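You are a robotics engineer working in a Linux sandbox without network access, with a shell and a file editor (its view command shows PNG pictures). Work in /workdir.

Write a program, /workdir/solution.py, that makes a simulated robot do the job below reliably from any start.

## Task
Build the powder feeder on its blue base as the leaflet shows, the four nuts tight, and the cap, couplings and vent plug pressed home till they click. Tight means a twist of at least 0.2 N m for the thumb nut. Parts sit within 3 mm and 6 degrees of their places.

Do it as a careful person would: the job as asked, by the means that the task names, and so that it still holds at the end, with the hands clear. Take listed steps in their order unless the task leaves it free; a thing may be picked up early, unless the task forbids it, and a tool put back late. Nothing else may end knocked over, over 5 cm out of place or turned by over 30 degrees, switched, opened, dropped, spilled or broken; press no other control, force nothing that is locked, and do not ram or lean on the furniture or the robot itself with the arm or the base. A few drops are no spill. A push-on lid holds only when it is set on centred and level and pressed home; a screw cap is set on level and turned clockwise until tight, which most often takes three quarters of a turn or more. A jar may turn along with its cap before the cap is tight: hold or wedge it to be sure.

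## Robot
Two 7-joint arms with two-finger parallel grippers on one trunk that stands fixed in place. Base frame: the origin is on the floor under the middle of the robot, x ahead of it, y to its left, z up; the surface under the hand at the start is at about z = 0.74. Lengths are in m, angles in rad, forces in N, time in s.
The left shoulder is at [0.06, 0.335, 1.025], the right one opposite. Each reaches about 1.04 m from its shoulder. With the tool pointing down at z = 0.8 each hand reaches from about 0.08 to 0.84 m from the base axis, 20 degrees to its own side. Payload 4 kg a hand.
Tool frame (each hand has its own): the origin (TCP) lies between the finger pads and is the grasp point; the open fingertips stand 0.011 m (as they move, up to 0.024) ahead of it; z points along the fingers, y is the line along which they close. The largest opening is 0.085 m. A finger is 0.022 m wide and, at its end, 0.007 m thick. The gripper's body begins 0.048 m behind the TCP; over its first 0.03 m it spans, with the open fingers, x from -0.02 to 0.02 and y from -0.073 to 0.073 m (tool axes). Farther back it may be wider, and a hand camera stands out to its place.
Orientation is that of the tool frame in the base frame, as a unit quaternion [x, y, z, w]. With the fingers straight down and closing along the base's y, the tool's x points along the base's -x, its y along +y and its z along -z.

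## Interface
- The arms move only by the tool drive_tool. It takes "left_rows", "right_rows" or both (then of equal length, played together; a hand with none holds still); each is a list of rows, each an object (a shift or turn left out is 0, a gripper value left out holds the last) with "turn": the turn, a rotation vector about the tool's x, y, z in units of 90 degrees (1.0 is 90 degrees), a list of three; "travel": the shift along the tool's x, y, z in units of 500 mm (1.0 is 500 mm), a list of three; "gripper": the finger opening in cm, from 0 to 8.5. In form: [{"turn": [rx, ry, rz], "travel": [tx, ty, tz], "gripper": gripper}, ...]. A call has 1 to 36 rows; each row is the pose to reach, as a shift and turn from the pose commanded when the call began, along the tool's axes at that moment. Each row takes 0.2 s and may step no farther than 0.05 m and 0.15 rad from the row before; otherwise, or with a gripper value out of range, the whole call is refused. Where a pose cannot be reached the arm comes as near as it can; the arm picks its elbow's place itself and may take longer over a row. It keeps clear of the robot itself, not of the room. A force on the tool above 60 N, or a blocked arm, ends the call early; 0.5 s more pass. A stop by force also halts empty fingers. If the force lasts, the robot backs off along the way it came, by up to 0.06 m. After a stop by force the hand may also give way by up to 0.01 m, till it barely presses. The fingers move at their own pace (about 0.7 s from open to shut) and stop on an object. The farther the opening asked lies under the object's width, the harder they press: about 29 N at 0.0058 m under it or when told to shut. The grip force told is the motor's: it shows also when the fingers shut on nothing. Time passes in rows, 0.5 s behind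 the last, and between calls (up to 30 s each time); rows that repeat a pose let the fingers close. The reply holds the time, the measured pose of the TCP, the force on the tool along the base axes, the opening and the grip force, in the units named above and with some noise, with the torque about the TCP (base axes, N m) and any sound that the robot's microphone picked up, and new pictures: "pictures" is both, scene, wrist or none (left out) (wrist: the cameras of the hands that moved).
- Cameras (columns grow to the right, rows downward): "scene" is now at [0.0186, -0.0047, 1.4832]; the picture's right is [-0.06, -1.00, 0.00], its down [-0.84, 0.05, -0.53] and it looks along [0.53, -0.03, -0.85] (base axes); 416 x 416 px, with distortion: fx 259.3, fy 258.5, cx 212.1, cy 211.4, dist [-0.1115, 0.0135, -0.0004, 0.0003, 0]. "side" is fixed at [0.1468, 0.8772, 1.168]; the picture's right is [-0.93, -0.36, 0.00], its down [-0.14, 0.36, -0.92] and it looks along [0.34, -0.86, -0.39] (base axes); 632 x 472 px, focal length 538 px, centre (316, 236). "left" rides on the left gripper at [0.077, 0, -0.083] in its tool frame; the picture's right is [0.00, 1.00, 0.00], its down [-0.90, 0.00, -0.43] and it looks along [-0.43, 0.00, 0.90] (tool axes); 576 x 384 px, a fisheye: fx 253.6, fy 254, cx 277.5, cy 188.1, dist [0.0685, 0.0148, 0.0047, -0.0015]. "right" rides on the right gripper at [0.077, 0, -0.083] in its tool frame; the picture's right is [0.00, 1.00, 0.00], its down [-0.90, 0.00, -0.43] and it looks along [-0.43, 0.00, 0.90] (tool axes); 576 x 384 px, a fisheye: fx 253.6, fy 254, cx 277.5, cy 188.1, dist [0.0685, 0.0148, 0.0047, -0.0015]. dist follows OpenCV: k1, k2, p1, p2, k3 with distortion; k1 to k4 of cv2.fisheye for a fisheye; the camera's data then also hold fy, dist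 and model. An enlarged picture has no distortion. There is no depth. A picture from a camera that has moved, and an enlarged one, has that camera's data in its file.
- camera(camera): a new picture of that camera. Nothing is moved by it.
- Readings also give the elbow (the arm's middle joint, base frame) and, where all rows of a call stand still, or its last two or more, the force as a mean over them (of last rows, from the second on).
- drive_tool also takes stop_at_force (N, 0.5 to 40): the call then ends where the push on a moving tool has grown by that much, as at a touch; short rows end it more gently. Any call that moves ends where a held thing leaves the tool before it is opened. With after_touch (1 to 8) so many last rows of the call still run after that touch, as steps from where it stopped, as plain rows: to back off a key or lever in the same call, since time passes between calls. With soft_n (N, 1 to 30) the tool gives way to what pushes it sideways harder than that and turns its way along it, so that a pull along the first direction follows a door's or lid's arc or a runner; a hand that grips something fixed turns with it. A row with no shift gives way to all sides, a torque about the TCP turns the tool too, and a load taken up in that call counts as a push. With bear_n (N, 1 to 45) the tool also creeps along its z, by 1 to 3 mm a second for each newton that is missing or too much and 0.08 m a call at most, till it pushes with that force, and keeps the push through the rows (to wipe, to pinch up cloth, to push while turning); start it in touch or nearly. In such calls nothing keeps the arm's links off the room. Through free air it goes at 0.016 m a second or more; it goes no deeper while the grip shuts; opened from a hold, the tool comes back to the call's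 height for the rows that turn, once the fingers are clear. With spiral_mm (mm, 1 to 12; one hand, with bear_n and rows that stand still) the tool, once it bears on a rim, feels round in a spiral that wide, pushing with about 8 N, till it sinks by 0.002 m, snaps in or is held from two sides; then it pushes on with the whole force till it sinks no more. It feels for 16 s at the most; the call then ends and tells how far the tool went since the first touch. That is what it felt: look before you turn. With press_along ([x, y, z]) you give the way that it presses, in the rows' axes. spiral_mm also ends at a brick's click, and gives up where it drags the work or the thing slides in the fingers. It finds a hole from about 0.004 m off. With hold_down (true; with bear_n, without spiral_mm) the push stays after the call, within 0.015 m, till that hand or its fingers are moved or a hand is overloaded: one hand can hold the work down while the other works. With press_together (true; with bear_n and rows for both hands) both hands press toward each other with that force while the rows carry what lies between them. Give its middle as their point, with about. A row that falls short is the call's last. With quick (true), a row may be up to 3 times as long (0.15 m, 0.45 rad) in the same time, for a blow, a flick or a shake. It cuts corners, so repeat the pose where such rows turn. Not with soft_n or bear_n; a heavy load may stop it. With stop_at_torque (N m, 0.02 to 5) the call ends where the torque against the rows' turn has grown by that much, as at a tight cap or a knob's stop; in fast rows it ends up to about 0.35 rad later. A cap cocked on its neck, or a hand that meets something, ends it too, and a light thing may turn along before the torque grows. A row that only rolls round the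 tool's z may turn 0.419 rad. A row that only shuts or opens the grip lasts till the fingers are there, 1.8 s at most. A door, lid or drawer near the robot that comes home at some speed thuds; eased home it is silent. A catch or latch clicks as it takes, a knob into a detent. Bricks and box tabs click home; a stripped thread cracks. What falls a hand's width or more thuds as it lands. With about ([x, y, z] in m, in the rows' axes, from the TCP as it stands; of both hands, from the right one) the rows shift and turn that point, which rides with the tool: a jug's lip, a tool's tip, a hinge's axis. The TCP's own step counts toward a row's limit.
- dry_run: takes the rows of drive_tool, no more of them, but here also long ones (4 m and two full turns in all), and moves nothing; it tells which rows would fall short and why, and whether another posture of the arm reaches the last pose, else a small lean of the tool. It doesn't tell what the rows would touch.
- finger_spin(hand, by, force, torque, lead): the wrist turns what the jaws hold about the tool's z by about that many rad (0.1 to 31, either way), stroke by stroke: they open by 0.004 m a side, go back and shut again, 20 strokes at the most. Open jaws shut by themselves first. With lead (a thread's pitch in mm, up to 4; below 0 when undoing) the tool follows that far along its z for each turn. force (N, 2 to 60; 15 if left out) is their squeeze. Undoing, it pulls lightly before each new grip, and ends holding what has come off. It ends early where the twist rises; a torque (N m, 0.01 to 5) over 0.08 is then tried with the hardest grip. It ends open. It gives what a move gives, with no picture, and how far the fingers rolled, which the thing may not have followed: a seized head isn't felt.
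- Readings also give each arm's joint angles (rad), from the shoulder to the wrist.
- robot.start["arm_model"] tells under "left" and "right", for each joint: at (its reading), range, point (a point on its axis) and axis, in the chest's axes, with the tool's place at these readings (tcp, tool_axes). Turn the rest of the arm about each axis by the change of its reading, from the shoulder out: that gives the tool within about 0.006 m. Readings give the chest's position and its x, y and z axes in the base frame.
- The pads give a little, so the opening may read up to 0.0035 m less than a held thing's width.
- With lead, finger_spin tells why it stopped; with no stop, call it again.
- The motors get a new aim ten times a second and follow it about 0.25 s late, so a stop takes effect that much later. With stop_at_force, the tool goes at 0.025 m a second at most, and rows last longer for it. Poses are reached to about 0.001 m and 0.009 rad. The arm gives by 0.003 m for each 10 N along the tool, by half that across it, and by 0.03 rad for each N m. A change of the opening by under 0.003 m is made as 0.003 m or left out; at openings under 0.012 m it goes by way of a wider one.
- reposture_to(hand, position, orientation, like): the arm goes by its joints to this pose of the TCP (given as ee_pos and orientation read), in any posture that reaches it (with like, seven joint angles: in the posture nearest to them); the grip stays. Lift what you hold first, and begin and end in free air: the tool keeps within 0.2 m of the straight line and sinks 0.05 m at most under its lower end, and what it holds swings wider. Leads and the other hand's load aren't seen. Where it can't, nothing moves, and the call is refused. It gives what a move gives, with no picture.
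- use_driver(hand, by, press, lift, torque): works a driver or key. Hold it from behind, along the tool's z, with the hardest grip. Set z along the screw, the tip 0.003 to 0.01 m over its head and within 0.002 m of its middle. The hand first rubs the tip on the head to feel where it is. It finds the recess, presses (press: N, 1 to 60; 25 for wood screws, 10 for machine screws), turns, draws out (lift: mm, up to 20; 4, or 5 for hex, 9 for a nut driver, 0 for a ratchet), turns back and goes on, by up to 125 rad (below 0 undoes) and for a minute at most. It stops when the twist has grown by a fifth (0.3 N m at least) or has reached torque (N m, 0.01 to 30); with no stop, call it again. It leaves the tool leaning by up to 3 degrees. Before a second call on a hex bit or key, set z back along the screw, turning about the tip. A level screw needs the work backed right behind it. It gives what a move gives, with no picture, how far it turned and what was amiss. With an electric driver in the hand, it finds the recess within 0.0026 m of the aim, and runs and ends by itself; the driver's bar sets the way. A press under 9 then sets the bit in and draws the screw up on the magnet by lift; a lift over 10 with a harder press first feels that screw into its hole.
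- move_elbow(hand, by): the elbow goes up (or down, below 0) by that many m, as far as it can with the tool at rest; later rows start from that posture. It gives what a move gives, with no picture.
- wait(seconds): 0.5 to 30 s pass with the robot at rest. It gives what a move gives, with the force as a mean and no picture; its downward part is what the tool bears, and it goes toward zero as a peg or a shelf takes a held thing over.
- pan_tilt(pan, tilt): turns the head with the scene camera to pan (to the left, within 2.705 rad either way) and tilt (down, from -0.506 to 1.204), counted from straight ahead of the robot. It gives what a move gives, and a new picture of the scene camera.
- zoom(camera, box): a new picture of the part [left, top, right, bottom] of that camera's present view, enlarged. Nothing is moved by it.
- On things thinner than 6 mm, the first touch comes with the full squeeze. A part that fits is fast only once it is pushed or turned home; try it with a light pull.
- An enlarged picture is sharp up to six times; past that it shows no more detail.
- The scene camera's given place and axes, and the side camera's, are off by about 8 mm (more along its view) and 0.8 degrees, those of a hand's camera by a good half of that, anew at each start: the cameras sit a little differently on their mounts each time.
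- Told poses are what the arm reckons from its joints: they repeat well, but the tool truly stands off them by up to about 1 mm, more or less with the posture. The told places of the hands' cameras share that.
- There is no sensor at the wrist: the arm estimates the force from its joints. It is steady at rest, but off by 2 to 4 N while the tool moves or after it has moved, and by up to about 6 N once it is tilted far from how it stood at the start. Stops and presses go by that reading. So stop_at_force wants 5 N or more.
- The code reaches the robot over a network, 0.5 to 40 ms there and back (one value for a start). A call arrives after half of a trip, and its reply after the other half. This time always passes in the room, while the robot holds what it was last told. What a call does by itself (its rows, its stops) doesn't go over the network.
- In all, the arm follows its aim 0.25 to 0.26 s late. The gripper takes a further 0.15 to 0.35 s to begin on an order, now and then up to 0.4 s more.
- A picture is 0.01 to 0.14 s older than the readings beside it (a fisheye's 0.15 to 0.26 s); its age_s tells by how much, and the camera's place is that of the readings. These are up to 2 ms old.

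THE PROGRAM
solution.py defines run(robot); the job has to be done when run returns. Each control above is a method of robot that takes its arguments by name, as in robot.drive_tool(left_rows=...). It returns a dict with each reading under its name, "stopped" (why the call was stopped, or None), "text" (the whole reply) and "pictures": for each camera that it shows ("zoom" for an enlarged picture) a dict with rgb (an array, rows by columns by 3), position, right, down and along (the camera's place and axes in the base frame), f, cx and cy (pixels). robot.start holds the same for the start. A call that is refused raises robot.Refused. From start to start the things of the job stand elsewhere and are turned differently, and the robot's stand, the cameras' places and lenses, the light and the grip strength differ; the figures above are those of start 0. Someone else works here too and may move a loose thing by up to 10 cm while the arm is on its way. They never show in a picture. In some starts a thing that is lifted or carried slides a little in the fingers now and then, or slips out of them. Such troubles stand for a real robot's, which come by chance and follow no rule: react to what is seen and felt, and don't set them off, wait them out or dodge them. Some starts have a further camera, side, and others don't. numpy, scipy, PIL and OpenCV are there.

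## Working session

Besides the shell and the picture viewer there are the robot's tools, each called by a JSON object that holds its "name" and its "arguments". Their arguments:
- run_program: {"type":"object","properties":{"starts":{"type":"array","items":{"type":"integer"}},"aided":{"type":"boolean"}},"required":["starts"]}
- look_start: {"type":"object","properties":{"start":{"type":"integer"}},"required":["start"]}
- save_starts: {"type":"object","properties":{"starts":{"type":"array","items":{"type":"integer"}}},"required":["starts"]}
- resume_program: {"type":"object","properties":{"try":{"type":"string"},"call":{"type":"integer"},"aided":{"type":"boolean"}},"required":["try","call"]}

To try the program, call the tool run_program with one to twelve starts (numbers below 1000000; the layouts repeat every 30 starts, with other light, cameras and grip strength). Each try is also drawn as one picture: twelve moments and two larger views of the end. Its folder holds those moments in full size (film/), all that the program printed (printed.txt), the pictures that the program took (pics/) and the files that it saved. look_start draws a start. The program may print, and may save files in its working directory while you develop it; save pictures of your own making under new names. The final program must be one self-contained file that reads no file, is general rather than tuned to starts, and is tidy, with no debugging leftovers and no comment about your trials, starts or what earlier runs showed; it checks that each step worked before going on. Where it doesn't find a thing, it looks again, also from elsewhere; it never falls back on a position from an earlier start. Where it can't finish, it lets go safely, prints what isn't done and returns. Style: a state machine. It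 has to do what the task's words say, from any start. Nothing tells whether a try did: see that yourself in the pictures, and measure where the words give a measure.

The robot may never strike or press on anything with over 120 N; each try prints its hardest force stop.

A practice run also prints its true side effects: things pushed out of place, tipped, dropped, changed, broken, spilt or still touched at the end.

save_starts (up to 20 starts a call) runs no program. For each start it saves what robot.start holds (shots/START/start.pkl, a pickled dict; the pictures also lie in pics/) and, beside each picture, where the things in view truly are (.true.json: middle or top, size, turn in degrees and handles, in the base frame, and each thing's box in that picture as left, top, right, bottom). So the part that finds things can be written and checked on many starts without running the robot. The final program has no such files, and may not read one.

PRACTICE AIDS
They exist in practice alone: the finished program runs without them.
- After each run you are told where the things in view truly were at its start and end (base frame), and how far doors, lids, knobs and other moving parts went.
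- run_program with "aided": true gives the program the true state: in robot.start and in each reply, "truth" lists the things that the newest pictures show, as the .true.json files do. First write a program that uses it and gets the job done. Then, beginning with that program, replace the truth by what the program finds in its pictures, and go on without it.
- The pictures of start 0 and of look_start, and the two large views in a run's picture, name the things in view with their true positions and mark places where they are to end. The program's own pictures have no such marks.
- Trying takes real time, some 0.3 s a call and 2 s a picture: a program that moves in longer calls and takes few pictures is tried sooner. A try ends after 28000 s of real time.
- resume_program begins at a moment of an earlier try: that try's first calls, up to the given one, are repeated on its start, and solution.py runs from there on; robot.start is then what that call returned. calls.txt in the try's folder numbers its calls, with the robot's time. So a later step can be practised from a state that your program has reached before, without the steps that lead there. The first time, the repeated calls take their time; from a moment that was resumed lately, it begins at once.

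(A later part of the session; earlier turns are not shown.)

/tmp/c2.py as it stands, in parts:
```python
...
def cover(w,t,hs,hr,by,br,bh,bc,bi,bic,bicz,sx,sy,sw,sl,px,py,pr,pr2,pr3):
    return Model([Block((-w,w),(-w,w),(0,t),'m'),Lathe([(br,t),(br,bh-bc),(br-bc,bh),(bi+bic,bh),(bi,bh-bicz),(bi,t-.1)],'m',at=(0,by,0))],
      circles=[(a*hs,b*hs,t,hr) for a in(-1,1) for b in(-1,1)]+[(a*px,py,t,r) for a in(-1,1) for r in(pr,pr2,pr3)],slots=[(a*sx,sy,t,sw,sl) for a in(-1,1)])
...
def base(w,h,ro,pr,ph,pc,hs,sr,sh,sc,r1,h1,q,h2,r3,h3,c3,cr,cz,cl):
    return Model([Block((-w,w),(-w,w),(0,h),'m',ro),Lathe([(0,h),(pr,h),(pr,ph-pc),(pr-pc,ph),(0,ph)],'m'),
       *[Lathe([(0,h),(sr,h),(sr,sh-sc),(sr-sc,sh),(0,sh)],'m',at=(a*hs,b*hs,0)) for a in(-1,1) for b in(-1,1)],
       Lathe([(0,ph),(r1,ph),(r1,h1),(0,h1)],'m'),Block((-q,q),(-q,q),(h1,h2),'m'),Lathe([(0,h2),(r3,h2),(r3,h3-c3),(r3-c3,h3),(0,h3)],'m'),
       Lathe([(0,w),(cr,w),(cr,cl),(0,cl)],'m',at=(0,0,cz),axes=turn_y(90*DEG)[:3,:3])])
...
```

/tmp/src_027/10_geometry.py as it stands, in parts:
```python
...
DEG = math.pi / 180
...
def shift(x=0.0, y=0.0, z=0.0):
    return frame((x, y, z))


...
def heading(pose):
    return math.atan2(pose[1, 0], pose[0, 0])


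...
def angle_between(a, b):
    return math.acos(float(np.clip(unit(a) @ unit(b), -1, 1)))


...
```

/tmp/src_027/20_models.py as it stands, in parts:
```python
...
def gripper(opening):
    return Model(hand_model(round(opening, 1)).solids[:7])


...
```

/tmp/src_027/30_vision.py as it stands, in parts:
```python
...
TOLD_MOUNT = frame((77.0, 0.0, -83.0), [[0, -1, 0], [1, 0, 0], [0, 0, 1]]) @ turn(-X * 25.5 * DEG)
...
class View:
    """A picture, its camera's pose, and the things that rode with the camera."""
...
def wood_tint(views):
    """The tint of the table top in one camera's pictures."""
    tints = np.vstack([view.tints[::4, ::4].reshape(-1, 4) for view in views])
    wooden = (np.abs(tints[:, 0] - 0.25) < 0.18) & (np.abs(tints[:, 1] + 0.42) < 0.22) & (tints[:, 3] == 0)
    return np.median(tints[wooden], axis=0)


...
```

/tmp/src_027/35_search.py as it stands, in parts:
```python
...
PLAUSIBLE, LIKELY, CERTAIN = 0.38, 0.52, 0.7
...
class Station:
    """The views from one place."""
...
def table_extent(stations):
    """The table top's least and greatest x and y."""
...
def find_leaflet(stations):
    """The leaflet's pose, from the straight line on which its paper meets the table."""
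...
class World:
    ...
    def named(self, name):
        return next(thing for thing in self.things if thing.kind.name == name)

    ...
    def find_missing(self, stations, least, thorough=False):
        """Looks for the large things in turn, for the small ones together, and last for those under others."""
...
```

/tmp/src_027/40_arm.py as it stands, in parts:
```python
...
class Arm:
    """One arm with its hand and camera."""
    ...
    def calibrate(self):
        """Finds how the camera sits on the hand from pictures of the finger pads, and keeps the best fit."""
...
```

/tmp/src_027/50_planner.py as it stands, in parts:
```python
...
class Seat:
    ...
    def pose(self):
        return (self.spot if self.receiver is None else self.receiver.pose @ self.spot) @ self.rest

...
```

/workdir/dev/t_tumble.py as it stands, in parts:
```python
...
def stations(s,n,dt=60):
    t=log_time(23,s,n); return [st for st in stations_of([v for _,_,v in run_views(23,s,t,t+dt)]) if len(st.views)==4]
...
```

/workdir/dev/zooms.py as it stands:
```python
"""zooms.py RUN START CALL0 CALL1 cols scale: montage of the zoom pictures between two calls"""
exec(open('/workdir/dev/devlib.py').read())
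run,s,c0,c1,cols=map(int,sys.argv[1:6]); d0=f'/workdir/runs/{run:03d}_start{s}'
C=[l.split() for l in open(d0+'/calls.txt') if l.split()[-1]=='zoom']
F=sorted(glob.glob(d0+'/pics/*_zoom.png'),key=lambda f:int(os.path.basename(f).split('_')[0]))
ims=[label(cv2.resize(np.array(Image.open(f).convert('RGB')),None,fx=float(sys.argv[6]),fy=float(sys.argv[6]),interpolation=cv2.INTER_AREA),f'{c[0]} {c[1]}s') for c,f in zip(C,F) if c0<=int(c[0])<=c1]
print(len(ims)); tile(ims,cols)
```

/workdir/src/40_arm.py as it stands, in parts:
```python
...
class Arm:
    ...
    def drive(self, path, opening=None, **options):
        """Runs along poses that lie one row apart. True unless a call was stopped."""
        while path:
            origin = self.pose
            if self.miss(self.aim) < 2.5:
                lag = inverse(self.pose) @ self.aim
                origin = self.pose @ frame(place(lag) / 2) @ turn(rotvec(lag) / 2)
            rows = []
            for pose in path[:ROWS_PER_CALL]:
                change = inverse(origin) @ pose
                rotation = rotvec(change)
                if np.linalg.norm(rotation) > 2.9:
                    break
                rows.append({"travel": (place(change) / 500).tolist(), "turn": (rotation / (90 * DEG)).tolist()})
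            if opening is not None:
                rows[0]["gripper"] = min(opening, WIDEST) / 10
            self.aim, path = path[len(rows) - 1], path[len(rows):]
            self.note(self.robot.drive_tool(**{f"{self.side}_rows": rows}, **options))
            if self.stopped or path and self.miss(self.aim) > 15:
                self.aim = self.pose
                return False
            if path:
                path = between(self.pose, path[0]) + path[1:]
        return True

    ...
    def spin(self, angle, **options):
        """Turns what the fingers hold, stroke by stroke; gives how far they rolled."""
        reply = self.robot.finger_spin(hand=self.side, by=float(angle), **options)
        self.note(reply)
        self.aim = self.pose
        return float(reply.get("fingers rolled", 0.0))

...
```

```bash
cd /workdir; awk '{print $1,$2,$4}' runs/027_start112/calls.txt | sed -n '800,960p' | sed 's/drive_tool/d/;s/finger_spin/SPIN/;s/zoom/z/;s/wait/w/' | tr '\n' ';'
```

```text
800 1804.3 w;801 1804.3 z;802 1806.5 d;803 1807.5 w;804 1807.5 z;805 1808.9 d;806 1810.6 d;807 1811.7 d;808 1812.7 w;809 1812.7 z;810 1813.9 d;811 1818.1 d;812 1819.1 w;813 1819.1 z;814 1820.4 d;815 1821.1 d;816 1821.8 d;817 1822.9 d;818 1824.0 d;819 1825.3 d;820 1834.3 d;821 1839.5 d;822 1840.5 w;823 1840.5 z;824 1842.1 d;825 1843.1 w;826 1843.1 z;827 1844.5 d;828 1846.2 d;829 1847.3 d;830 1848.3 w;831 1848.3 z;832 1849.5 d;833 1850.8 d;834 1851.9 d;835 1857.3 d;836 1858.0 d;837 1862.5 d;838 1863.5 w;839 1863.5 z;840 1863.5 z;841 1863.6 z;842 1863.6 z;843 1873.0 d;844 1878.2 d;845 1879.2 w;846 1879.2 z;847 1880.8 d;848 1881.8 w;849 1881.8 z;850 1883.2 d;851 1884.9 d;852 1886.0 d;853 1887.0 w;854 1887.0 z;855 1888.1 d;856 1894.0 d;857 1895.0 w;858 1895.0 z;859 1895.0 z;860 1900.6 d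;861 1901.9 d;862 1903.0 d;863 1906.8 d;864 1907.8 w;865 1907.8 z;866 1907.8 z;867 1907.8 z;868 1907.9 z;869 1917.5 d;870 1918.3 d;871 1919.3 w;872 1919.3 z;873 1919.4 z;874 1919.4 z;875 1919.4 z;876 1926.9 d;877 1927.8 d;878 1928.8 w;879 1928.8 z;880 1928.8 z;881 1928.8 z;882 1928.8 z;883 1936.0 d;884 1936.8 d;885 1937.8 w;886 1937.8 z;887 1937.8 z;888 1937.8 z;889 1937.8 z;890 1942.5 d;891 1947.2 d;892 1948.2 w;893 1948.2 z;894 1948.2 z;895 1948.2 z;896 1948.2 z;897 1953.7 d;898 1957.8 d;899 1958.8 w;900 1958.8 z;901 1958.8 z;902 1958.8 z;903 1958.8 z;904 1964.9 d;905 1969.8 d;906 1970.8 w;907 1970.8 z;908 1970.8 z;909 1970.8 z;910 1970.8 z;911 1976.1 d;912 1979.3 d;913 1980.3 w;914 1980.3 z;915 1980.3 z;916 1980.4 z;917 1980.4 z;918 1988.4 d;919 1990.5 d;920 1991.5 w;921 1991.5 z;922 1991.6 z;923 1991.6 z;924 1991.6 z;925 1997.0 d;926 2000.9 d;927 2001.9 w;928 2001.9 z;929 2001.9 z;930 2001.9 z;931 2001.9 z;932 2006.6 d;933 2010.0 d;934 2011.0 w;935 2011.0 z;936 2011.1 z;937 2011.1 z;938 2011.1 z;939 2015.0 d;940 2019.9 d;941 2020.9 w;942 2020.9 z;943 2020.9 z;944 2020.9 z;945 2020.9 z;946 2026.2 d;947 2029.4 d;948 2030.4 w;949 2030.4 z;950 2030.5 z;951 2030.5 z;952 2030.5 z;953 2034.1 d;954 2038.2 d;955 2039.2 w;956 2039.2 z;957 2039.2 z;958 2039.2 z;959 2039.3 z;960 2045.7 d;
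```

View /workdir/runs/027_start112/film.png

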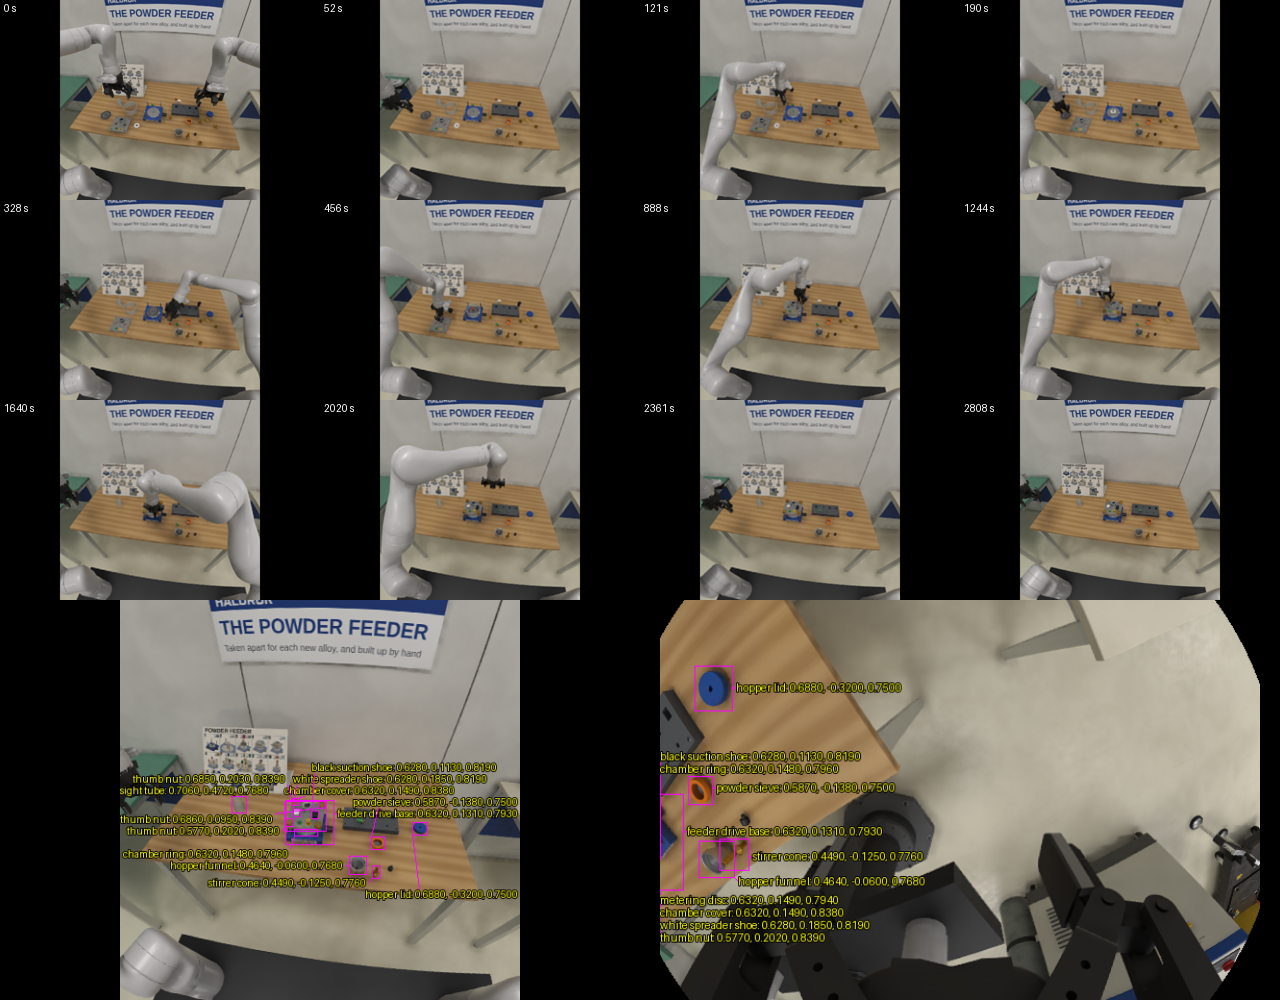

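```bash
cd /workdir; python dev/zooms.py 027 112 845 910 6 0.45
```

```text
33
```

View /tmp/m.png

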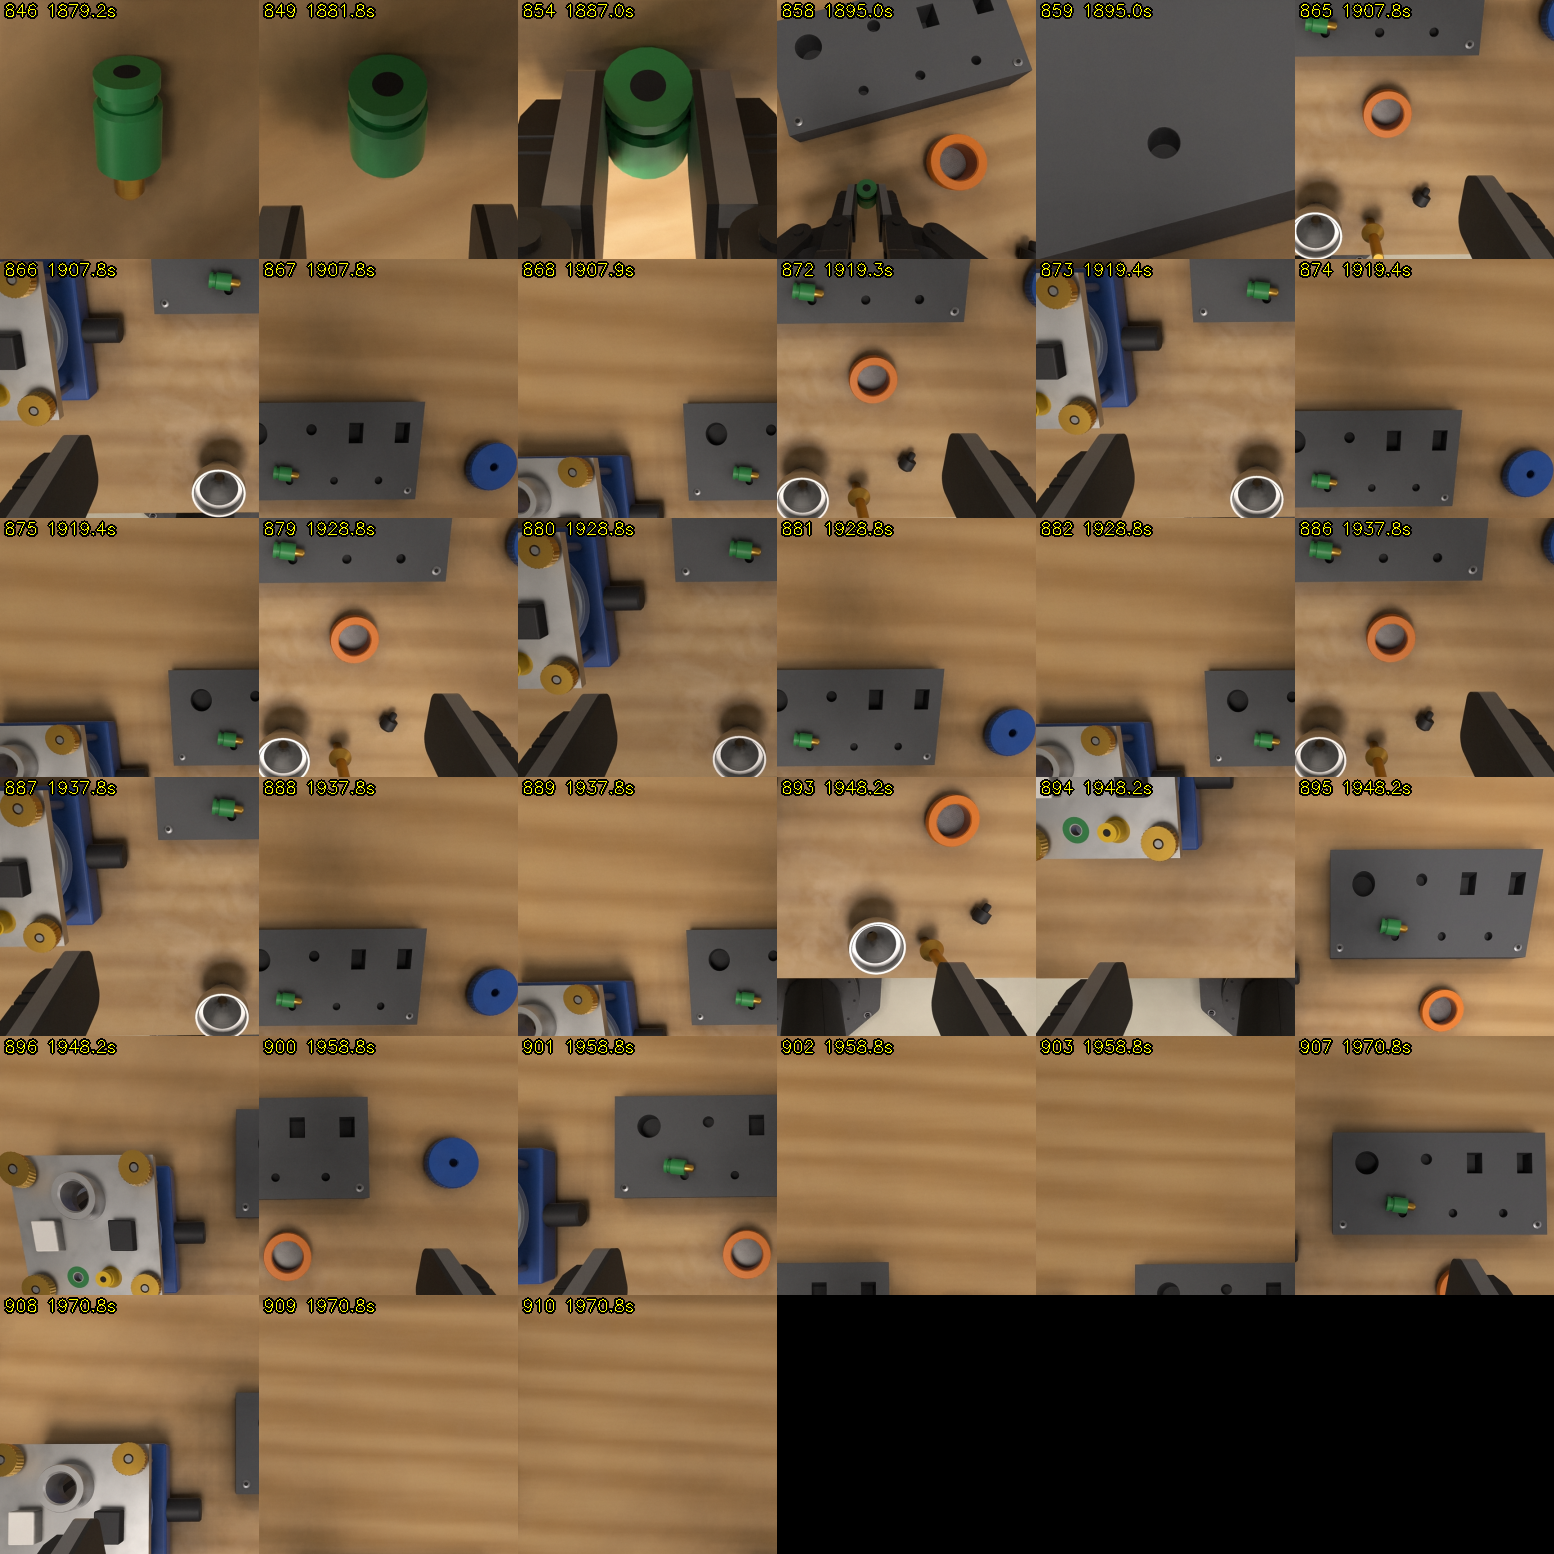

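```bash
cd /workdir; sed -n 1,390p src/35_search.py
```

```text
# ---------------------------------------------------------------------------
# Finding things on the table
# ---------------------------------------------------------------------------

CELL = 3.0
GROUND = np.stack(np.meshgrid(np.arange(90, 1200, CELL), np.arange(-870, 960, CELL), TABLE_Z,
                              indexing="ij"), -1)[:, :, 0].astype(np.float32)
PLAUSIBLE, LIKELY, CERTAIN = 0.38, 0.52, 0.7


def peaks(values, gap, least):
    """Indices of the local maxima of a map, gap cells apart at least."""
    size = 2 * int(gap) + 1
    tops = (values >= cv2.dilate(values, np.ones((size, size), np.uint8))) & (values > least)
    return [tuple(index) for index in np.argwhere(tops)]


def inland(points, extent):
    """How far points lie within the table's edges, given its least and greatest x and y."""
    return np.minimum(points[..., :2] - extent[0], extent[1] - points[..., :2]).min(-1)


def overlap(a, b):
    """Whether two shapes, (model, pose) pairs, would lie well inside each other."""
    (small, small_pose), (large, large_pose) = sorted((a, b), key=lambda shape: shape[0].radius)
    relative = inverse(large_pose) @ small_pose
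    if np.linalg.norm(apply(relative, small.middle) - large.middle) > small.radius + large.radius:
        return False
    return np.mean(large.distance(apply(relative, small.skin[0])) < -2.5) > 0.3


@dataclass(eq=False)
class Find:
    """A pose at which a station seems to show a thing, and how well, from 0 to 1."""

    kind: Kind
    pose: np.ndarray
    station: object
    score: float

    @property
    def middle(self):
        return apply(self.pose, self.kind.model.middle)

    def claims(self, other):
        """Whether this find takes up the pixels that the other one rests on."""
        behind = other.station.along_sight(apply(other.pose, other.kind.model.skin[0]), 0.0)
        covered = hidden(other.station.eye, behind, [(self.kind.model, self.pose)])
        gap = np.linalg.norm(self.middle - other.middle)
        return covered.mean() > 0.4 or gap < 0.6 * min(self.kind.model.radius, other.kind.model.radius)


def best_find(finds):
    return max(finds, key=lambda find: find.score)


class Sketches:
    """How a kind of thing looks from above in all its turns about its middle: points on its edges and its skin."""

    STEP, EDGE_POINTS, SKIN_POINTS = 18, 64, 16

    def __init__(self, kind):
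        model, eye, rows = kind.model, 400 * Z, []
        for lean in np.arange(0, 181, self.STEP) * DEG:
            spins = round(360 / self.STEP * math.sin(lean) / kind.turns) if kind.turns else 1
            for spin in np.linspace(0, 2 * math.pi / max(kind.turns, 1), max(spins, 1), endpoint=False):
                pose = turn_y(lean) @ turn_z(spin) @ frame(-model.middle)
                points, along, _ = model.edges(apply(inverse(pose), eye), model.radius / 20)
                edges, skin = (np.flatnonzero(~hidden(eye, apply(pose, local), [(model, pose)]))
                               for local in (points, model.skin[0]))
                cells = np.column_stack([apply(pose, points[edges])[:, :2] // (model.radius / 10),
                                         edge_bins(along[edges] @ pose[:2, :3].T)])
                edges = edges[np.sort(np.unique(cells, axis=0, return_index=True)[1])]
                length = len(edges)
                edges, skin = (seen[np.linspace(0, len(seen) - 1, count).astype(int)]
                               for seen, count in ((edges, self.EDGE_POINTS), (skin, self.SKIN_POINTS)))
                for roll in np.arange(0, 360, self.STEP) * DEG:
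                    rolled = turn_z(roll) @ pose
                    rows.append((rolled, apply(rolled, points[edges]), apply(rolled, (points + along)[edges]),
                                 apply(rolled, model.skin[0][skin]), length))
        self.poses, self.edges, self.beyond, self.skin, self.lengths = map(np.array, zip(*rows))


sketches_of = functools.lru_cache(maxsize=3)(Sketches)


class Station:
    """The views from one place."""

    def __init__(self, views):
        self.views, self.eye, self.outlines = views, views[0].eye, {}

    def ground(self):
        """Which cells of the table's plane the views show, and their tints."""
        seen, tints = np.zeros(GROUND.shape[:2], bool), np.zeros((*GROUND.shape[:2], 4), np.float32)
        for view in self.views:
            shown = view.shows(GROUND.reshape(-1, 3)).reshape(seen.shape)
            tints[shown] = view.tint_at(GROUND[shown])
            seen |= shown
        return seen, tints

    def paint_map(self, paint, area=True):
        seen, tints = self.ground
        found = np.zeros(seen.shape, np.float32)
        found[seen & area] = likeness(tints[seen & area], paint)
        return found

    def along_sight(self, points, z):
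        """Where the sight lines through the points are at the height z."""
        return self.eye + (points - self.eye) * (z - self.eye[2]) / (points[..., 2:] - self.eye[2])

    def floor_behind(self, point, known):
        """The height at which the sight lines around a point of the table first meet something."""
        rays = point + lattice(50, 25) - self.eye
        hits = [solid.hit(apply(inverse(pose), self.eye), rays @ pose[:3, :3]).min()
                for model, pose in known for solid in model.solids]
        return self.eye[2] + min([1.0, *hits]) * rays[0, 2]

    def views_of(self, point, radius=0.0):
        return [view for view in self.views if view.contains(view.project(point), -radius * view.scale(point))]

    def share_shown(self, model, pose, known):
        points = apply(pose, model.skin[0][::3])
        return float(np.any([view.shows(points, known) for view in self.views], axis=0).mean())

    def outline(self, view, model, pose, known):
        """The outline of one of the known things."""
        key = view, model, pose.tobytes()
        if key not in self.outlines:
            self.outlines[key] = Outline(view, model, pose, known)
        return self.outlines[key]

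    def own_matches(self, view, model, pose, known):
        """How well a thing's outline lies on edges of a view. Those of known things count for nothing."""
        outline, middle = Outline(view, model, pose, known), apply(pose, model.middle)
        own = np.ones(len(outline), bool)
        for other, where in known:
            centre = apply(where, other.middle)
            if np.linalg.norm(self.along_sight(middle, centre[2]) - centre) < model.radius + other.radius:
                own &= ~outline.runs_along(self.outline(view, other, where, known))
        return outline.matches()[own] if 2 * own.sum() > len(own) else outline.matches() * own

    def judge(self, kind, pose, known):
        model = kind.model
        shown = self.share_shown(model, pose, known)
        if shown < 0.3 or any(overlap((model, pose), shape) for shape in known):
            return Find(kind, pose, self, 0.0)
        views = self.views_of(apply(pose, model.middle), model.radius)
        colour = min(1, 0.2 + 1.3 * paint_match(model, pose, views, known))
        edges = mean_of([self.own_matches(view, model, pose, known) for view in views])
        usual = 1.0 if pose[2, 2] > -0.9 else 0.9
        return Find(kind, pose, self, edges * colour * min(1, 0.4 + shown) * usual)

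    def best_of(self, kind, poses, known, reach, keep=1):
        """Shifts and fits the poses, and gives the likeliest one."""
        model = kind.model
        views = self.views_of(apply(poses[0], model.middle), 0.7 * model.radius)
        step = np.clip(model.radius / 14, 1.2, 6)
        grid = lattice(reach, step)
        scores = scan(model, poses, views, grid, step, known)
        fitted = [polish(model, frame(grid[scores[k].argmax()]) @ poses[k], views, (step, step, 0, 0, 0, 0.1),
                         known, reaches=(1.5 * step, 0.8 * step, 1.0, 0.5))
                  for k in np.argsort(-scores.max(1))[:keep]]
        return best_find([self.judge(kind, pose, known) for pose in fitted])

    def follow(self, kind, point, floor, known):
        """The best of the ways in which a thing may rest on the sight line through a point."""
        finds = []
        for rest in kind.rests:
            spot = self.along_sight(point, floor + apply(rest, kind.model.middle)[2]) * [1, 1, 0] + floor * Z
            span = 360 if abs(rest[2, 2]) < 0.99 else 360 // kind.turns if kind.turns else 1
            yaws = np.arange(0, span, 6 if kind.model.radius > 80 else 12) * DEG
            finds.append(self.best_of(kind, [level(spot, yaw) @ rest for yaw in yaws], known,
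                                      0.45 * kind.model.radius + 3, keep=2))
            if finds[-1].score > CERTAIN:
                break
        return best_find(finds)

    def unexplained(self, view, kind, known, extent, cell):
        """Maps, in cells of so many pixels, of a kind's paint and of the edges that nothing known accounts for."""
        pixels = np.dstack(np.meshgrid(*[np.arange(2, size, 4) for size in view.size]))
        points = view.on_level(pixels.reshape(-1, 2), TABLE_Z)
        open_table = view.shows(points, [shape for shape in known if shape[0] is LEAFLET])
        open_table &= inland(points, extent) > 0
        mask = cv2.erode(open_table.reshape(pixels.shape[:2]).astype(np.uint8), np.ones((7, 7), np.uint8))
        weight, angle = view.ridges
        weight = weight * (weight > 50) * cv2.resize(mask, tuple(view.size))
        for shape in known:
            outline = self.outline(view, *shape, known)
            for u, v in outline.uv.astype(int).tolist():
                cv2.circle(weight, (u, v), round(2 + outline.scale), 0, -1)
        paint = cv2.resize(255 * likeness(view.tints - view.wood, kind.paint, True), tuple(view.size))
        maps = np.array([*edge_maps(weight, angle, max(round(0.7 * cell), 1)), paint], np.uint8)
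        return maps[:, cell // 2::cell, cell // 2::cell]

    def glimpses(self, view, kind, known, extent):
        """Scores and rough poses, at any lean and height, of the best matches in each ninth of a view."""
        model, sketches = kind.model, sketches_of(kind)
        cell = max(round(np.clip(model.radius / 10, 1.5, 7) * view.scale(view.on_level(view.size / 2, TABLE_Z))), 2)
        half = math.ceil(view.size[0] / 6 / cell)
        maps = np.pad(self.unexplained(view, kind, known, extent, cell), [(0, 0), *[(2 * half, 2 * half)] * 2])
        windows = np.lib.stride_tricks.sliding_window_view(maps, (2 * half + 1,) * 2, axis=(1, 2))

        def mean(layers, pixels):
            u, v = np.clip(pixels // cell + half, 0, np.array(windows.shape[2:0:-1]) - 1).astype(int).T
            return sum((windows[index] for index in zip(layers.T, v, u)), np.uint16(0)) / np.float32(255 * len(u))

        for centre in view.size * (lattice(1, 1)[:, :2] + 1.5) / 3:
            point = view.on_level(centre, TABLE_Z)
            if inland(point, extent) < -50:
                continue
            top = self.floor_behind(point, known) + 0.5 * model.radius
            for z in np.arange(TABLE_Z + 0.5 * model.radius, top + 20, 0.1 * (self.eye[2] - TABLE_Z)):
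                facing = frame(self.along_sight(point, z)) @ swing(Z, self.eye - point)
                rows = np.flatnonzero(kind.tippy | (180 in kind.leans) | ((facing @ sketches.poses)[:, 2, 2] > -0.2))
                edges, beyond, skin = (view.project(apply(facing, points[rows]))
                                       for points in (sketches.edges, sketches.beyond, sketches.skin))
                scores = (mean(edge_bins(beyond - edges), edges) * sketches.lengths[rows, None, None] ** 0.5
                          * (0.3 + mean(np.full(skin.shape[:2], EDGE_BINS), skin))).reshape(len(rows), -1)
                for k in np.argsort(-scores.max(1))[:2]:
                    pixel = centre + cell * (np.array(divmod(scores[k].argmax(), 2 * half + 1))[::-1] - half)
                    middle = view.on_level(pixel, z)
                    if inland(middle, extent) > 0:
                        yield scores[k].max(), frame(middle) @ swing(Z, self.eye - middle) @ sketches.poses[rows[k]]

    def tumble(self, kind, known, extent):
        """Finds of a kind at any lean and height; as it usually rests, if that fits no worse."""
        glimpses = sorted((glimpse for view in self.views for glimpse in self.glimpses(view, kind, known, extent)),
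                          key=lambda glimpse: -glimpse[0])
        finds = []
        for _, pose in glimpses:
            middle = apply(pose, kind.model.middle)
            near = [find for find in finds if np.linalg.norm(self.along_sight(middle, find.middle[2]) - find.middle)
                    < 0.5 * kind.model.radius]
            if len(finds) < 10 and len(near) < 5 and all(find.score < CERTAIN for find in finds):
                finds.append(self.settle(kind, pose, known))
        if not finds or best_find(finds).score < PLAUSIBLE:
            return []
        find = best_find(finds)
        floor = apply(find.pose, kind.model.corners)[:, 2].min()
        return [best_find([find, self.follow(kind, find.middle, floor if floor > TABLE_Z + 6 else TABLE_Z, known)])]

    def settle(self, kind, pose, known):
        """Fits a rough pose in all six freedoms. One that hangs in the air counts less."""
        model, middle = kind.model, apply(pose, kind.model.middle)
        views, step = self.views_of(middle, 0.7 * model.radius), np.clip(model.radius / 24, 0.8, 3)
        axes = swing(Z, self.eye - middle)[:3, :3]
        turns = lattice((7, 7, 7 * bool(kind.turns)), 7, pose[:3, :3].T) * DEG
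        poses = [frame(middle) @ turn(vector) @ frame(-middle) @ pose for vector in turns]
        grid = lattice(3.5, 1, axes.T * [[step], [step], [0.02 * np.linalg.norm(self.eye - middle)]])
        scores = scan(model, poses, views, grid, step, known)
        best, nudge = np.unravel_index(scores.argmax(), scores.shape)
        pose = polish(model, frame(grid[nudge]) @ poses[best], views, (step, step, 8, 0.1, 0.1, 0.1), known,
                      reaches=(2 * step, 1.5 * step, step, 1.0, 0.7, 0.5), axes=axes)
        points = apply(pose, model.skin[0])
        gap = min([points[:, 2].min() - TABLE_Z,
                   *(other.distance(apply(inverse(where), points)).min() for other, where in known)])
        find = self.judge(kind, pose, known)
        return replace(find, score=0.93 * find.score / (1 + (gap / 18) ** 4))


def table_extent(stations):
    """The table top's least and greatest x and y."""
    wood = np.max([station.paint_map("wood") for station in stations], axis=0) > 0.5
    labels, _ = ndimage.label(ndimage.binary_opening(wood, iterations=2))
    wood = labels == np.bincount(labels[labels > 0]).argmax()
    rows, columns = (np.flatnonzero(count > 0.2 * count.max()) for count in (wood.sum(1), wood.sum(0)))
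    return GROUND[rows[0], columns[0], :2], GROUND[rows[-1], columns[-1], :2]


def find_leaflet(stations):
    """The leaflet's pose, from the straight line on which its paper meets the table."""
    count = np.sum([station.ground[0] for station in stations], axis=0).astype(np.float32)
    wood, white, grey = (sum(station.paint_map(paint) for station in stations) / np.maximum(count, 1)
                         for paint in ("wood", "white", "metal"))
    paper, seen = np.maximum(white, grey), np.minimum(count, 1)
    offsets = np.stack(np.meshgrid(*[np.arange(-255, 256, CELL)] * 2, 0, indexing="ij"), -1)[:, :, 0]

    def mean(values, area):
        total, shown = (cv2.filter2D(image, -1, area / area.sum(), borderType=cv2.BORDER_CONSTANT)
                        for image in (values, seen))
        return total / np.maximum(shown, 0.5)

    best, found = 0.4, None
    for yaw in np.arange(-21, 21.1, 1.5) * DEG:
        behind, aside = offsets @ bearing(yaw), np.abs(offsets @ bearing(yaw + 90 * DEG)) - LEAFLET_WIDTH / 2
        score = (mean(paper, (aside < 0) & (np.abs(behind - 8) < 8))
                 * mean(wood, (aside < 0) & (np.abs(behind + 8) < 8))
                 * mean(paper, (aside < 0) & (np.abs(behind - 80) < 60))
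                 * (0.2 + mean(wood, (np.abs(aside - 20) < 15) & (np.abs(behind - 8) < 8))))
        if score.max() > best:
            best, spot = score.max(), GROUND[np.unravel_index(score.argmax(), score.shape)]
            found = level(spot, yaw) @ turn_y(LEAFLET_LEAN)
    return found


class Search:
    """Finds things in the views of some stations, among the shapes that are known."""

    def __init__(self, stations, known, extent):
        self.stations, self.known, self.extent = stations, [], extent
        self.bare = {station: station.ground[0] & (inland(GROUND, extent) > 0) for station in stations}
        for shape in known:
            self.explain(shape)

    def explain(self, shape):
        self.known.append(shape)
        for station, bare in self.bare.items():
            bare[bare] = ~hidden(station.eye, GROUND[bare], [shape])

    def clues(self, kind, station):
        """Strength and place, on the table's plane, of what might be such a thing."""
        radius = kind.model.radius
        blobs = cv2.GaussianBlur(station.paint_map(kind.paint, self.bare[station]), (0, 0), 0.4 * radius / CELL)
        found = [(blobs[index], GROUND[index]) for index in peaks(blobs, 0.5 * radius / CELL, 0.1)]
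        if kind.paint == "clear":
            found += [clue for view in station.views for clue in self.rim_clues(kind, station, view)]
        return found

    @staticmethod
    def rim_clues(kind, station, view):
        """Clues from edges alone, for an upright thing that has hardly any colour."""
        middle = view.on_level(view.size / 2, TABLE_Z)
        grid = lattice(0.55 * view.size[0] / view.scale(middle), CELL)
        side = math.isqrt(len(grid))
        scores = scan(kind.model, [level(middle)], [view], grid, CELL).astype(np.float32).reshape(side, side)
        middles = (middle + kind.model.middle + grid).reshape(side, side, 3)
        return [(3 * scores[index], station.along_sight(middles[index], TABLE_Z))
                for index in peaks(scores, 0.7 * kind.model.radius / CELL, 0.15)]

    def second_opinion(self, find):
        """The find with its score averaged over all the stations that show its place."""
        scores, weights = [], []
        for station in self.stations:
            shown = station.share_shown(find.kind.model, find.pose, self.known)
            if station is find.station or shown > 0.6:
                seen = find if station is find.station else station.best_of(find.kind, [find.pose], self.known, 5)
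                scores.append(seen.score)
                weights.append(shown ** 2 + 0.01)
        return replace(find, score=float(np.average(scores, weights=weights)))

    def right_way_round(self, find):
        """The find in that quarter turn in which its marks are seen."""
        model = find.kind.model
        marks = CONNECTOR if model is BASE else model

        def marks_seen(pose):
            others = [(model, pose), *self.known]
            seen = [station.views_of(place(pose), model.radius) for station in self.stations]
            return sum(support(marks, pose, views, others) * paint_match(marks, pose, views, others) for views in seen)

        pose = max((find.pose @ turn_z(k * 90 * DEG) for k in range(4)), key=marks_seen)
        return find.station.judge(find.kind, pose, self.known)

    def candidates(self, kind, thorough, places=(), wanted=1, floor=TABLE_Z):
        """Finds of one kind: at the given places, at the clues and, if thorough, in any pose at all."""
        finds = [station.best_of(kind, [pose], self.known, 3)
                 for pose in places for station in self.stations if station.views_of(place(pose))]
        clues = [(strength * unit(station.eye - point)[2], station, point)
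                 for station in self.stations for strength, point in self.clues(kind, station)]
        tries = 0
        for _, station, point in sorted(clues, key=lambda clue: -clue[0]):
            good = [find.middle for find in finds if find.score > CERTAIN]
            if len(good) >= wanted or tries >= 12 + 2 * wanted:
                break
            if all(np.linalg.norm(station.along_sight(point, middle[2]) - middle) > kind.model.radius
                   for middle in good):
                finds.append(station.follow(kind, point, floor, self.known))
                tries += 1
        if thorough and sum(find.score > CERTAIN and self.is_new(find) for find in finds) < wanted:
            finds += [find for station in self.stations for find in station.tumble(kind, self.known, self.extent)]
        if finds and kind.turns == 1:
            finds = [self.right_way_round(best_find(finds))]
        return [self.second_opinion(find) for find in finds
                if find.score > PLAUSIBLE and inland(find.middle, self.extent) > -10 and self.is_new(find)]

    def is_new(self, find):
        """Whether a find is more than a second sight of a known thing."""
        return all(np.linalg.norm(apply(pose, model.middle) - find.middle) > 1.4 * model.radius
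                   for model, pose in self.known if model is find.kind.model)


# ---------------------------------------------------------------------------
# What is known of the table
# ---------------------------------------------------------------------------
```

```bash
cd /workdir; cat dev/t_survey.py; cat dev/t_plan.py | head -70; cat runs/027_start112/pics/865_zoom.json 2>/dev/null; ls runs/027_start112/pics | head -5; sed -n 1,30p src/50_planner.py
```

```text
"""offline: the survey detector on logged surveys; args RUN:START ..."""
exec(open('/workdir/dev/devlib.py').read())
cv2.setNumThreads(1)
_as=World.assign
def assign(self,search,finds,least):
    _as(self,search,finds,least)
    for t in self.things:
        for f in finds:
            if f.pose is t.pose: t.score=f.score
World.assign=assign
for a in sys.argv[1:]:
    run,s=map(int,a.split(':'))
    if run<17: V=load_survey(s,run); S=stations_of(V)
    else:
        t1=next(float(l.split()[1][:-1]) for l in open(f'/workdir/runs/{run:03d}_start{s}/log.txt') if ' mount left' in l)
        S=[st for st in stations_of([v for _,_,v in run_views(run,s,0,t1) if abs(v.eye[2]-1145)<80 or 1]) if len(st.views)>=4]
        S=[Station(st.views[:4]) for st in S][:8]
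    t0=time.time(); W=World(); W.extent=table_extent(S); W.leaflet=find_leaflet(S); lf=W.leaflet
    W.find_missing(S,PLAUSIBLE); T=truth(s)
    print('==',a,len(S),'leaflet',None if lf is None else place(lf)[:2],'%.1fs'%(time.time()-t0),' '.join('%.0f'%(100*getattr(t,'score',0)) for t in W.things),flush=True)
    nn=0
    for th in W.things:
        k=th.kind
        if th.pose is None: print('   ',k.name,'NONE'); continue
        c=th.middle; tt=[t for t in T if TNAME[t['name']]==k.name]; lean=angle_between(th.pose[:3,2],Z)/DEG
        e=min([(np.linalg.norm(1000*np.array(t['centre'][:2])-c[:2]),wrap(heading(th.pose)-t['yaw']*DEG,2*math.pi/max(k.turns,1))/DEG if k.turns else 0) for t in tt],default=(0,0))
        bad=e[0]>4 or abs(e[1])>10
        if k.name=='nut' and bad: nn+=1; bad=nn>1
        if bad or getattr(th,'score',0)<.55 or (lean>1)!=(k.name.split()[-1] in('coupling','plug')) or th.heights[0]>745: print(f'    {k.name:16s} {getattr(th,"score",0):.2f} {c} lean {lean:.0f} yaw {heading(th.pose)/DEG:.0f} err {e[0]:.1f} {e[1]:.0f}',flush=True)
"""offline: ideal robot, no vision; checks that plans, viewpoints and routes exist"""
exec(open('/workdir/dev/devlib.py').read())
cv2.setNumThreads(1)
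class Fake:
    class Refused(Exception): pass
    def __init__(s): s.start=pickle.load(open('/workdir/shots/0/start.pkl','rb'))
T=[0]
def drive(self,path,opening=None,**o):
    prev=self.pose
    for p in path:
        c=inverse(prev)@p
        assert np.linalg.norm(place(c))<47 and np.linalg.norm(rotvec(c))<.135,(place(c),rotvec(c))
        u=self.usual_joints(p); u[6]=self.joints[6]+wrap(u[6]-self.joints[6]); self.joints=u; prev=p
        if abs(u[6])>3.0: print('   ROLL',u[6])
    self.pose=path[-1]; T[0]+=.2*len(path)+.5
    if opening is not None: self.opening=opening
    return True
def repost(s,p): s.pose=p; s.joints=s.usual_joints(p); T[0]+=4; return True
Arm.reposture=repost; Arm.twisted=property(lambda s: RNG.random()<.3); RNG=np.random.default_rng(0)
Arm.drive=drive; Arm.swivel=lambda s:.2
def set_opening(s,o): s.opening=o if o else JOB.hop.hold.width-1; T[0]+=1.5
Arm.set_opening=set_opening
def press(s,*a,**k): s.clicked=True
Arm.press=press
def desc(a,p):
    return 'd%.0f t%.0f s%.2f'%(np.linalg.norm(a.to_wrist(p)),np.sign(p[2,0])*angle_between(p[:3,2],-Z)/DEG,a.strain(p))
class J(Job):
    def survey(s):
        P,s.world.extent,s.world.leaflet=pickle.load(open(f'/workdir/dev/worlds/{S}.pkl','rb'))
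        for i,t in enumerate(s.world.things):
            if P[i] is not None: t.pose,t.lost=P[i],False
        for a in s.arms: a.reposture(a.parked)
        for t in s.world.missing():
            t.pose=level(s.planner(t).free_spots[-1]); t.lost=False
        s.surveyed=True; return State.CHOOSE
    def adopt(s,hop,state):
        r=Job.adopt(s,hop,state); h=s.hop; pl=s.planner(h.thing); w=h.hold.width
        rooms=pl.room_at_work(h.take,w+4),pl.room_at_work(h.put,w+4)
        line=f'  {h.thing.kind.name:15s} {h.arm.side[0]} {h.seat.finish.name:8s}{"rack" if h.seat.receiver is s.world.rack else "":4s} c{h.cost:.1f} hc{h.hold.cost:.1f} w{w:.0f} | {desc(h.arm,h.take)} room {rooms[0]:.0f} | {desc(h.arm,h.put)} room {rooms[1]:.0f}'
        s.n+=1
        if VERB or h.cost>(6.5 if h.seat.finish is Finish.PARK else 4) : print(line)
        return r
    n=0
    def inspect(s):
        h=s.hop; o=min(h.hold.width+14,WIDEST); s.go(s.arm,s.planner().viewpoint(s.arm,h.take,h.thing.middle,o,h.thing),o); return State.PICK
    def pick(s):
        h=s.hop; d=h.thing.heights[1]-apply(h.take,gripper(h.hold.width).corners)[:,2].min()
        s.go(s.arm,raised(h.take,d+HOVER),s.planner(h.thing).opening_for(h.take,h.hold.width)); s.sink(h.take,(0,)); s.arm.set_opening(0)
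        h.thing.held=True; s.note_load(h.hold.held); s.arm.move(raised(s.arm.pose,35)); return State.ALIGN
    def align(s):
        a,seat=s.arm,s.hop.seat; o=None if a.load else s.hop.hold.width+10
        if seat.receiver: s.go(a,s.planner().viewpoint(a,s.hover(),seat.mouth,o or a.opening,seat.receiver),o)
        s.go(a,s.hover(),o); return State.INSERT if a.load else State.SCREW
    def screw(s): s.hop.thing.fitted=True; s.hop.thing.pose=s.hop.seat.pose; return State.RELEASE
    def verify(s):
        s.hop.thing.fitted=True; s.steps.pop(0); s.setbacks=0; s.shunned=[]; return State.CHOOSE
VERB=sys.argv[1]=='v'
for S in map(int,sys.argv[2:]):
    t0=time.time(); T[0]=0; print('==',S); JOB=J(Fake()); JOB.run(); print('   hops',JOB.n,'cpu %.0f'%(time.time()-t0),'sim %.0f'%T[0],flush=True)
000_left.json
000_left.png
000_right.json
000_right.png
000_scene.json


# ---------------------------------------------------------------------------
# Planning
# ---------------------------------------------------------------------------


class Setback(Exception):
    """A step did not go as it should."""


class Finish(enum.Enum):
    """What is done with a part once it is on its seat."""

    PARK = enum.auto()
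    SET = enum.auto()
    CLICK = enum.auto()
    RUN_DOWN = enum.auto()
    SCREW = enum.auto()


STEEPEST = {Finish.PARK: 71 * DEG, Finish.SET: 56 * DEG, Finish.CLICK: 36 * DEG}
TILTS = np.array([0, 10, -10, 18, -18, 25, -25, 30, -30, 37, -37, 45, -45, 55, 65]) * DEG
BITE, SKIM, SOCKET_DROP = 8.0, 1.5, 4.0
NARROW, BERTH, AMPLE = 5.0, 14.0, 25.0
HOVER, TALLEST_PART, FEEDER_YARD = 14.0, 73.0, 200.0
HOP_COST = 2.6


@dataclass(frozen=True, eq=False)
```

```bash
cd /workdir; cat >> dev/devlib.py <<'EOF'

def plain_zooms(run,s):
    "call number -> picture dict, for runs of the final build"
    d0=f'/workdir/runs/{run:03d}_start{s}'
    C=[int(l.split()[0]) for l in open(d0+'/calls.txt') if l.split()[-1]=='zoom']
    F=sorted(glob.glob(d0+'/pics/*_zoom.png'),key=lambda f:int(os.path.basename(f).split('_')[0]))
    return dict(zip(C,F))
def plain_picture(f):
    d=json.load(open(f[:-3]+'json')); d['rgb']=np.array(Image.open(f).convert('RGB')); return d
def plain_mounts(run,s):
    "mount and wood tint of each hand, recomputed from the survey's pictures; and the survey stations"
    Zm=plain_zooms(run,s); calls=sorted(Zm); groups=[]
    for c in calls:
        if groups and c==groups[-1][-1]+1: groups[-1].append(c)
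        else: groups.append([c])
    M={}; stations=[]; k=0
    while len(stations)<8:
        g=groups[k]; k+=1; assert len(g)==4,g
        side='right' if len(stations)<4 else 'left'; stations.append((side,g))
        if len(groups[k])==1 and len(groups[k+1])==1 and len(groups[k+2])==1 and (len(stations)<8 or M.get(side,(0,0))[1]<.85):
            a=Arm.__new__(Arm); a.mount,a.mount_support=M.get(side,(TOLD_MOUNT,0.0)); a.pose=np.eye(4); it=iter(groups[k:k+3]); k+=3
            def so(o,a=a): a.opening=o+.2
            a.set_opening=so; a.look=lambda *x: [View(plain_picture(Zm[next(it)[0]]))]
            a.calibrate(); M[side]=(a.mount,a.mount_support)
    out={}
    for side in M:
        V=[View(plain_picture(Zm[c]),M[side][0]) for sd,g in stations if sd==side for c in g]; out[side]=(M[side][0],wood_tint(V))
    def station(side,cs,opening=85): return Station([View(plain_picture(Zm[c]),out[side][0],[(gripper(opening),np.eye(4))],out[side][1]) for c in cs])
    return station,[station(*x) for x in stations]
def plain_world(run,s):
    station,S=plain_mounts(run,s); W=World(); W.extent=table_extent(S); W.leaflet=find_leaflet(S); W.find_missing(S,PLAUSIBLE)
    return W,station,S
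def tell(t): return f'{t.kind.name:15s} {t.middle} lean {angle_between(t.pose[:3,2],Z)/DEG:.0f} yaw {heading(t.pose)/DEG:.0f} z {np.array(t.heights)}'
EOF
cat > /tmp/t1.py <<'EOF'
exec(open('/workdir/dev/devlib.py').read())
cv2.setNumThreads(1)
for s in (112,123):
    W,station,S=plain_world(27,s)
    os.makedirs('/tmp/w',exist_ok=True)
    pickle.dump(({i:t.pose for i,t in enumerate(W.things)},W.extent,W.leaflet),open(f'/workdir/runs/027_start{s}/world.pkl','wb'))
    for t in W.things:
        if s==123 and t.kind.name in('nut','vent plug') or t.kind.name=='rack': print(tell(t), t.eye)
    if s==112:
        g=W.named('green coupling')
        for n in ('glide ring','disc','cap','chamber ring','black shoe','white shoe','yellow coupling'): W.named(n).held=True
        for t in W.things:
            if t.kind.name=='nut': t.held=True
        W.cover.pose=W.base.pose@shift(z=82); W.cover.fitted=True
        for c in (865,872,879,886,893):
          for side in ('right','left'):
            g.lost=True; g.pose=None; W.find_missing([station(side,range(c,c+4))],LIKELY,True)
            print(c,side,None if g.lost else tell(g))
EOF
python /tmp/t1.py
```

```text
rack            [ 705.84 -111.14  751.75] lean 0 yaw -0 z [740.  763.5] [ 637.71 -139.72 1146.81]
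865 right None
865 left None
872 right None
872 left green coupling  [686.89 -70.01 773.06] lean 90 yaw 83 z [765.1  781.03]
879 right green coupling  [681.98 -67.67 764.73] lean 90 yaw 82 z [756.76 772.7 ]
879 left green coupling  [686.76 -69.89 767.91] lean 90 yaw 83 z [759.95 775.88]
886 right green coupling  [681.79 -67.7  764.99] lean 90 yaw 82 z [757.02 772.95]
886 left green coupling  [686.83 -70.   774.16] lean 90 yaw 83 z [766.19 782.12]
893 right None
893 left green coupling  [682.21 -67.52 772.16] lean 90 yaw 83 z [764.19 780.13]
rack            [ 656.37 -309.91  751.75] lean 0 yaw 0 z [740.  763.5] [ 639.11 -430.17 1145.45]
nut             [ 525.93 -217.13  747.5 ] lean 0 yaw 0 z [740. 755.] [ 427.73 -140.87 1146.35]
nut             [ 748.39 -111.67  747.5 ] lean 0 yaw -0 z [740. 755.] [ 638.61 -139.67 1144.56]
nut             [ 514.68 -470.59  747.5 ] lean 0 yaw 0 z [740. 755.] [ 427.72 -430.66 1145.65]
nut             [ 394.64 -276.85  747.5 ] lean 0 yaw -0 z [740. 755.] [ 427.73 -140.87 1146.35]Traceback (most recent call last):
  File "/tmp/t1.py", line 8, in <module>
    if s==123 and t.kind.name in('nut','vent plug') or t.kind.name=='rack': print(tell(t), t.eye)
                                                                                  ~~~~^^^
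  File "<string>", line 145, in tell
  File "/workdir/src/35_search.py", line 409, in middle
    return apply(self.pose, self.kind.model.middle)
  File "/workdir/src/10_geometry.py", line 69, in apply
    return np.asarray(points, float) @ pose[:3, :3].T + pose[:3, 3]
                                       ~~~~^^^^^^^^
TypeError: 'NoneType' object is not subscriptable
```

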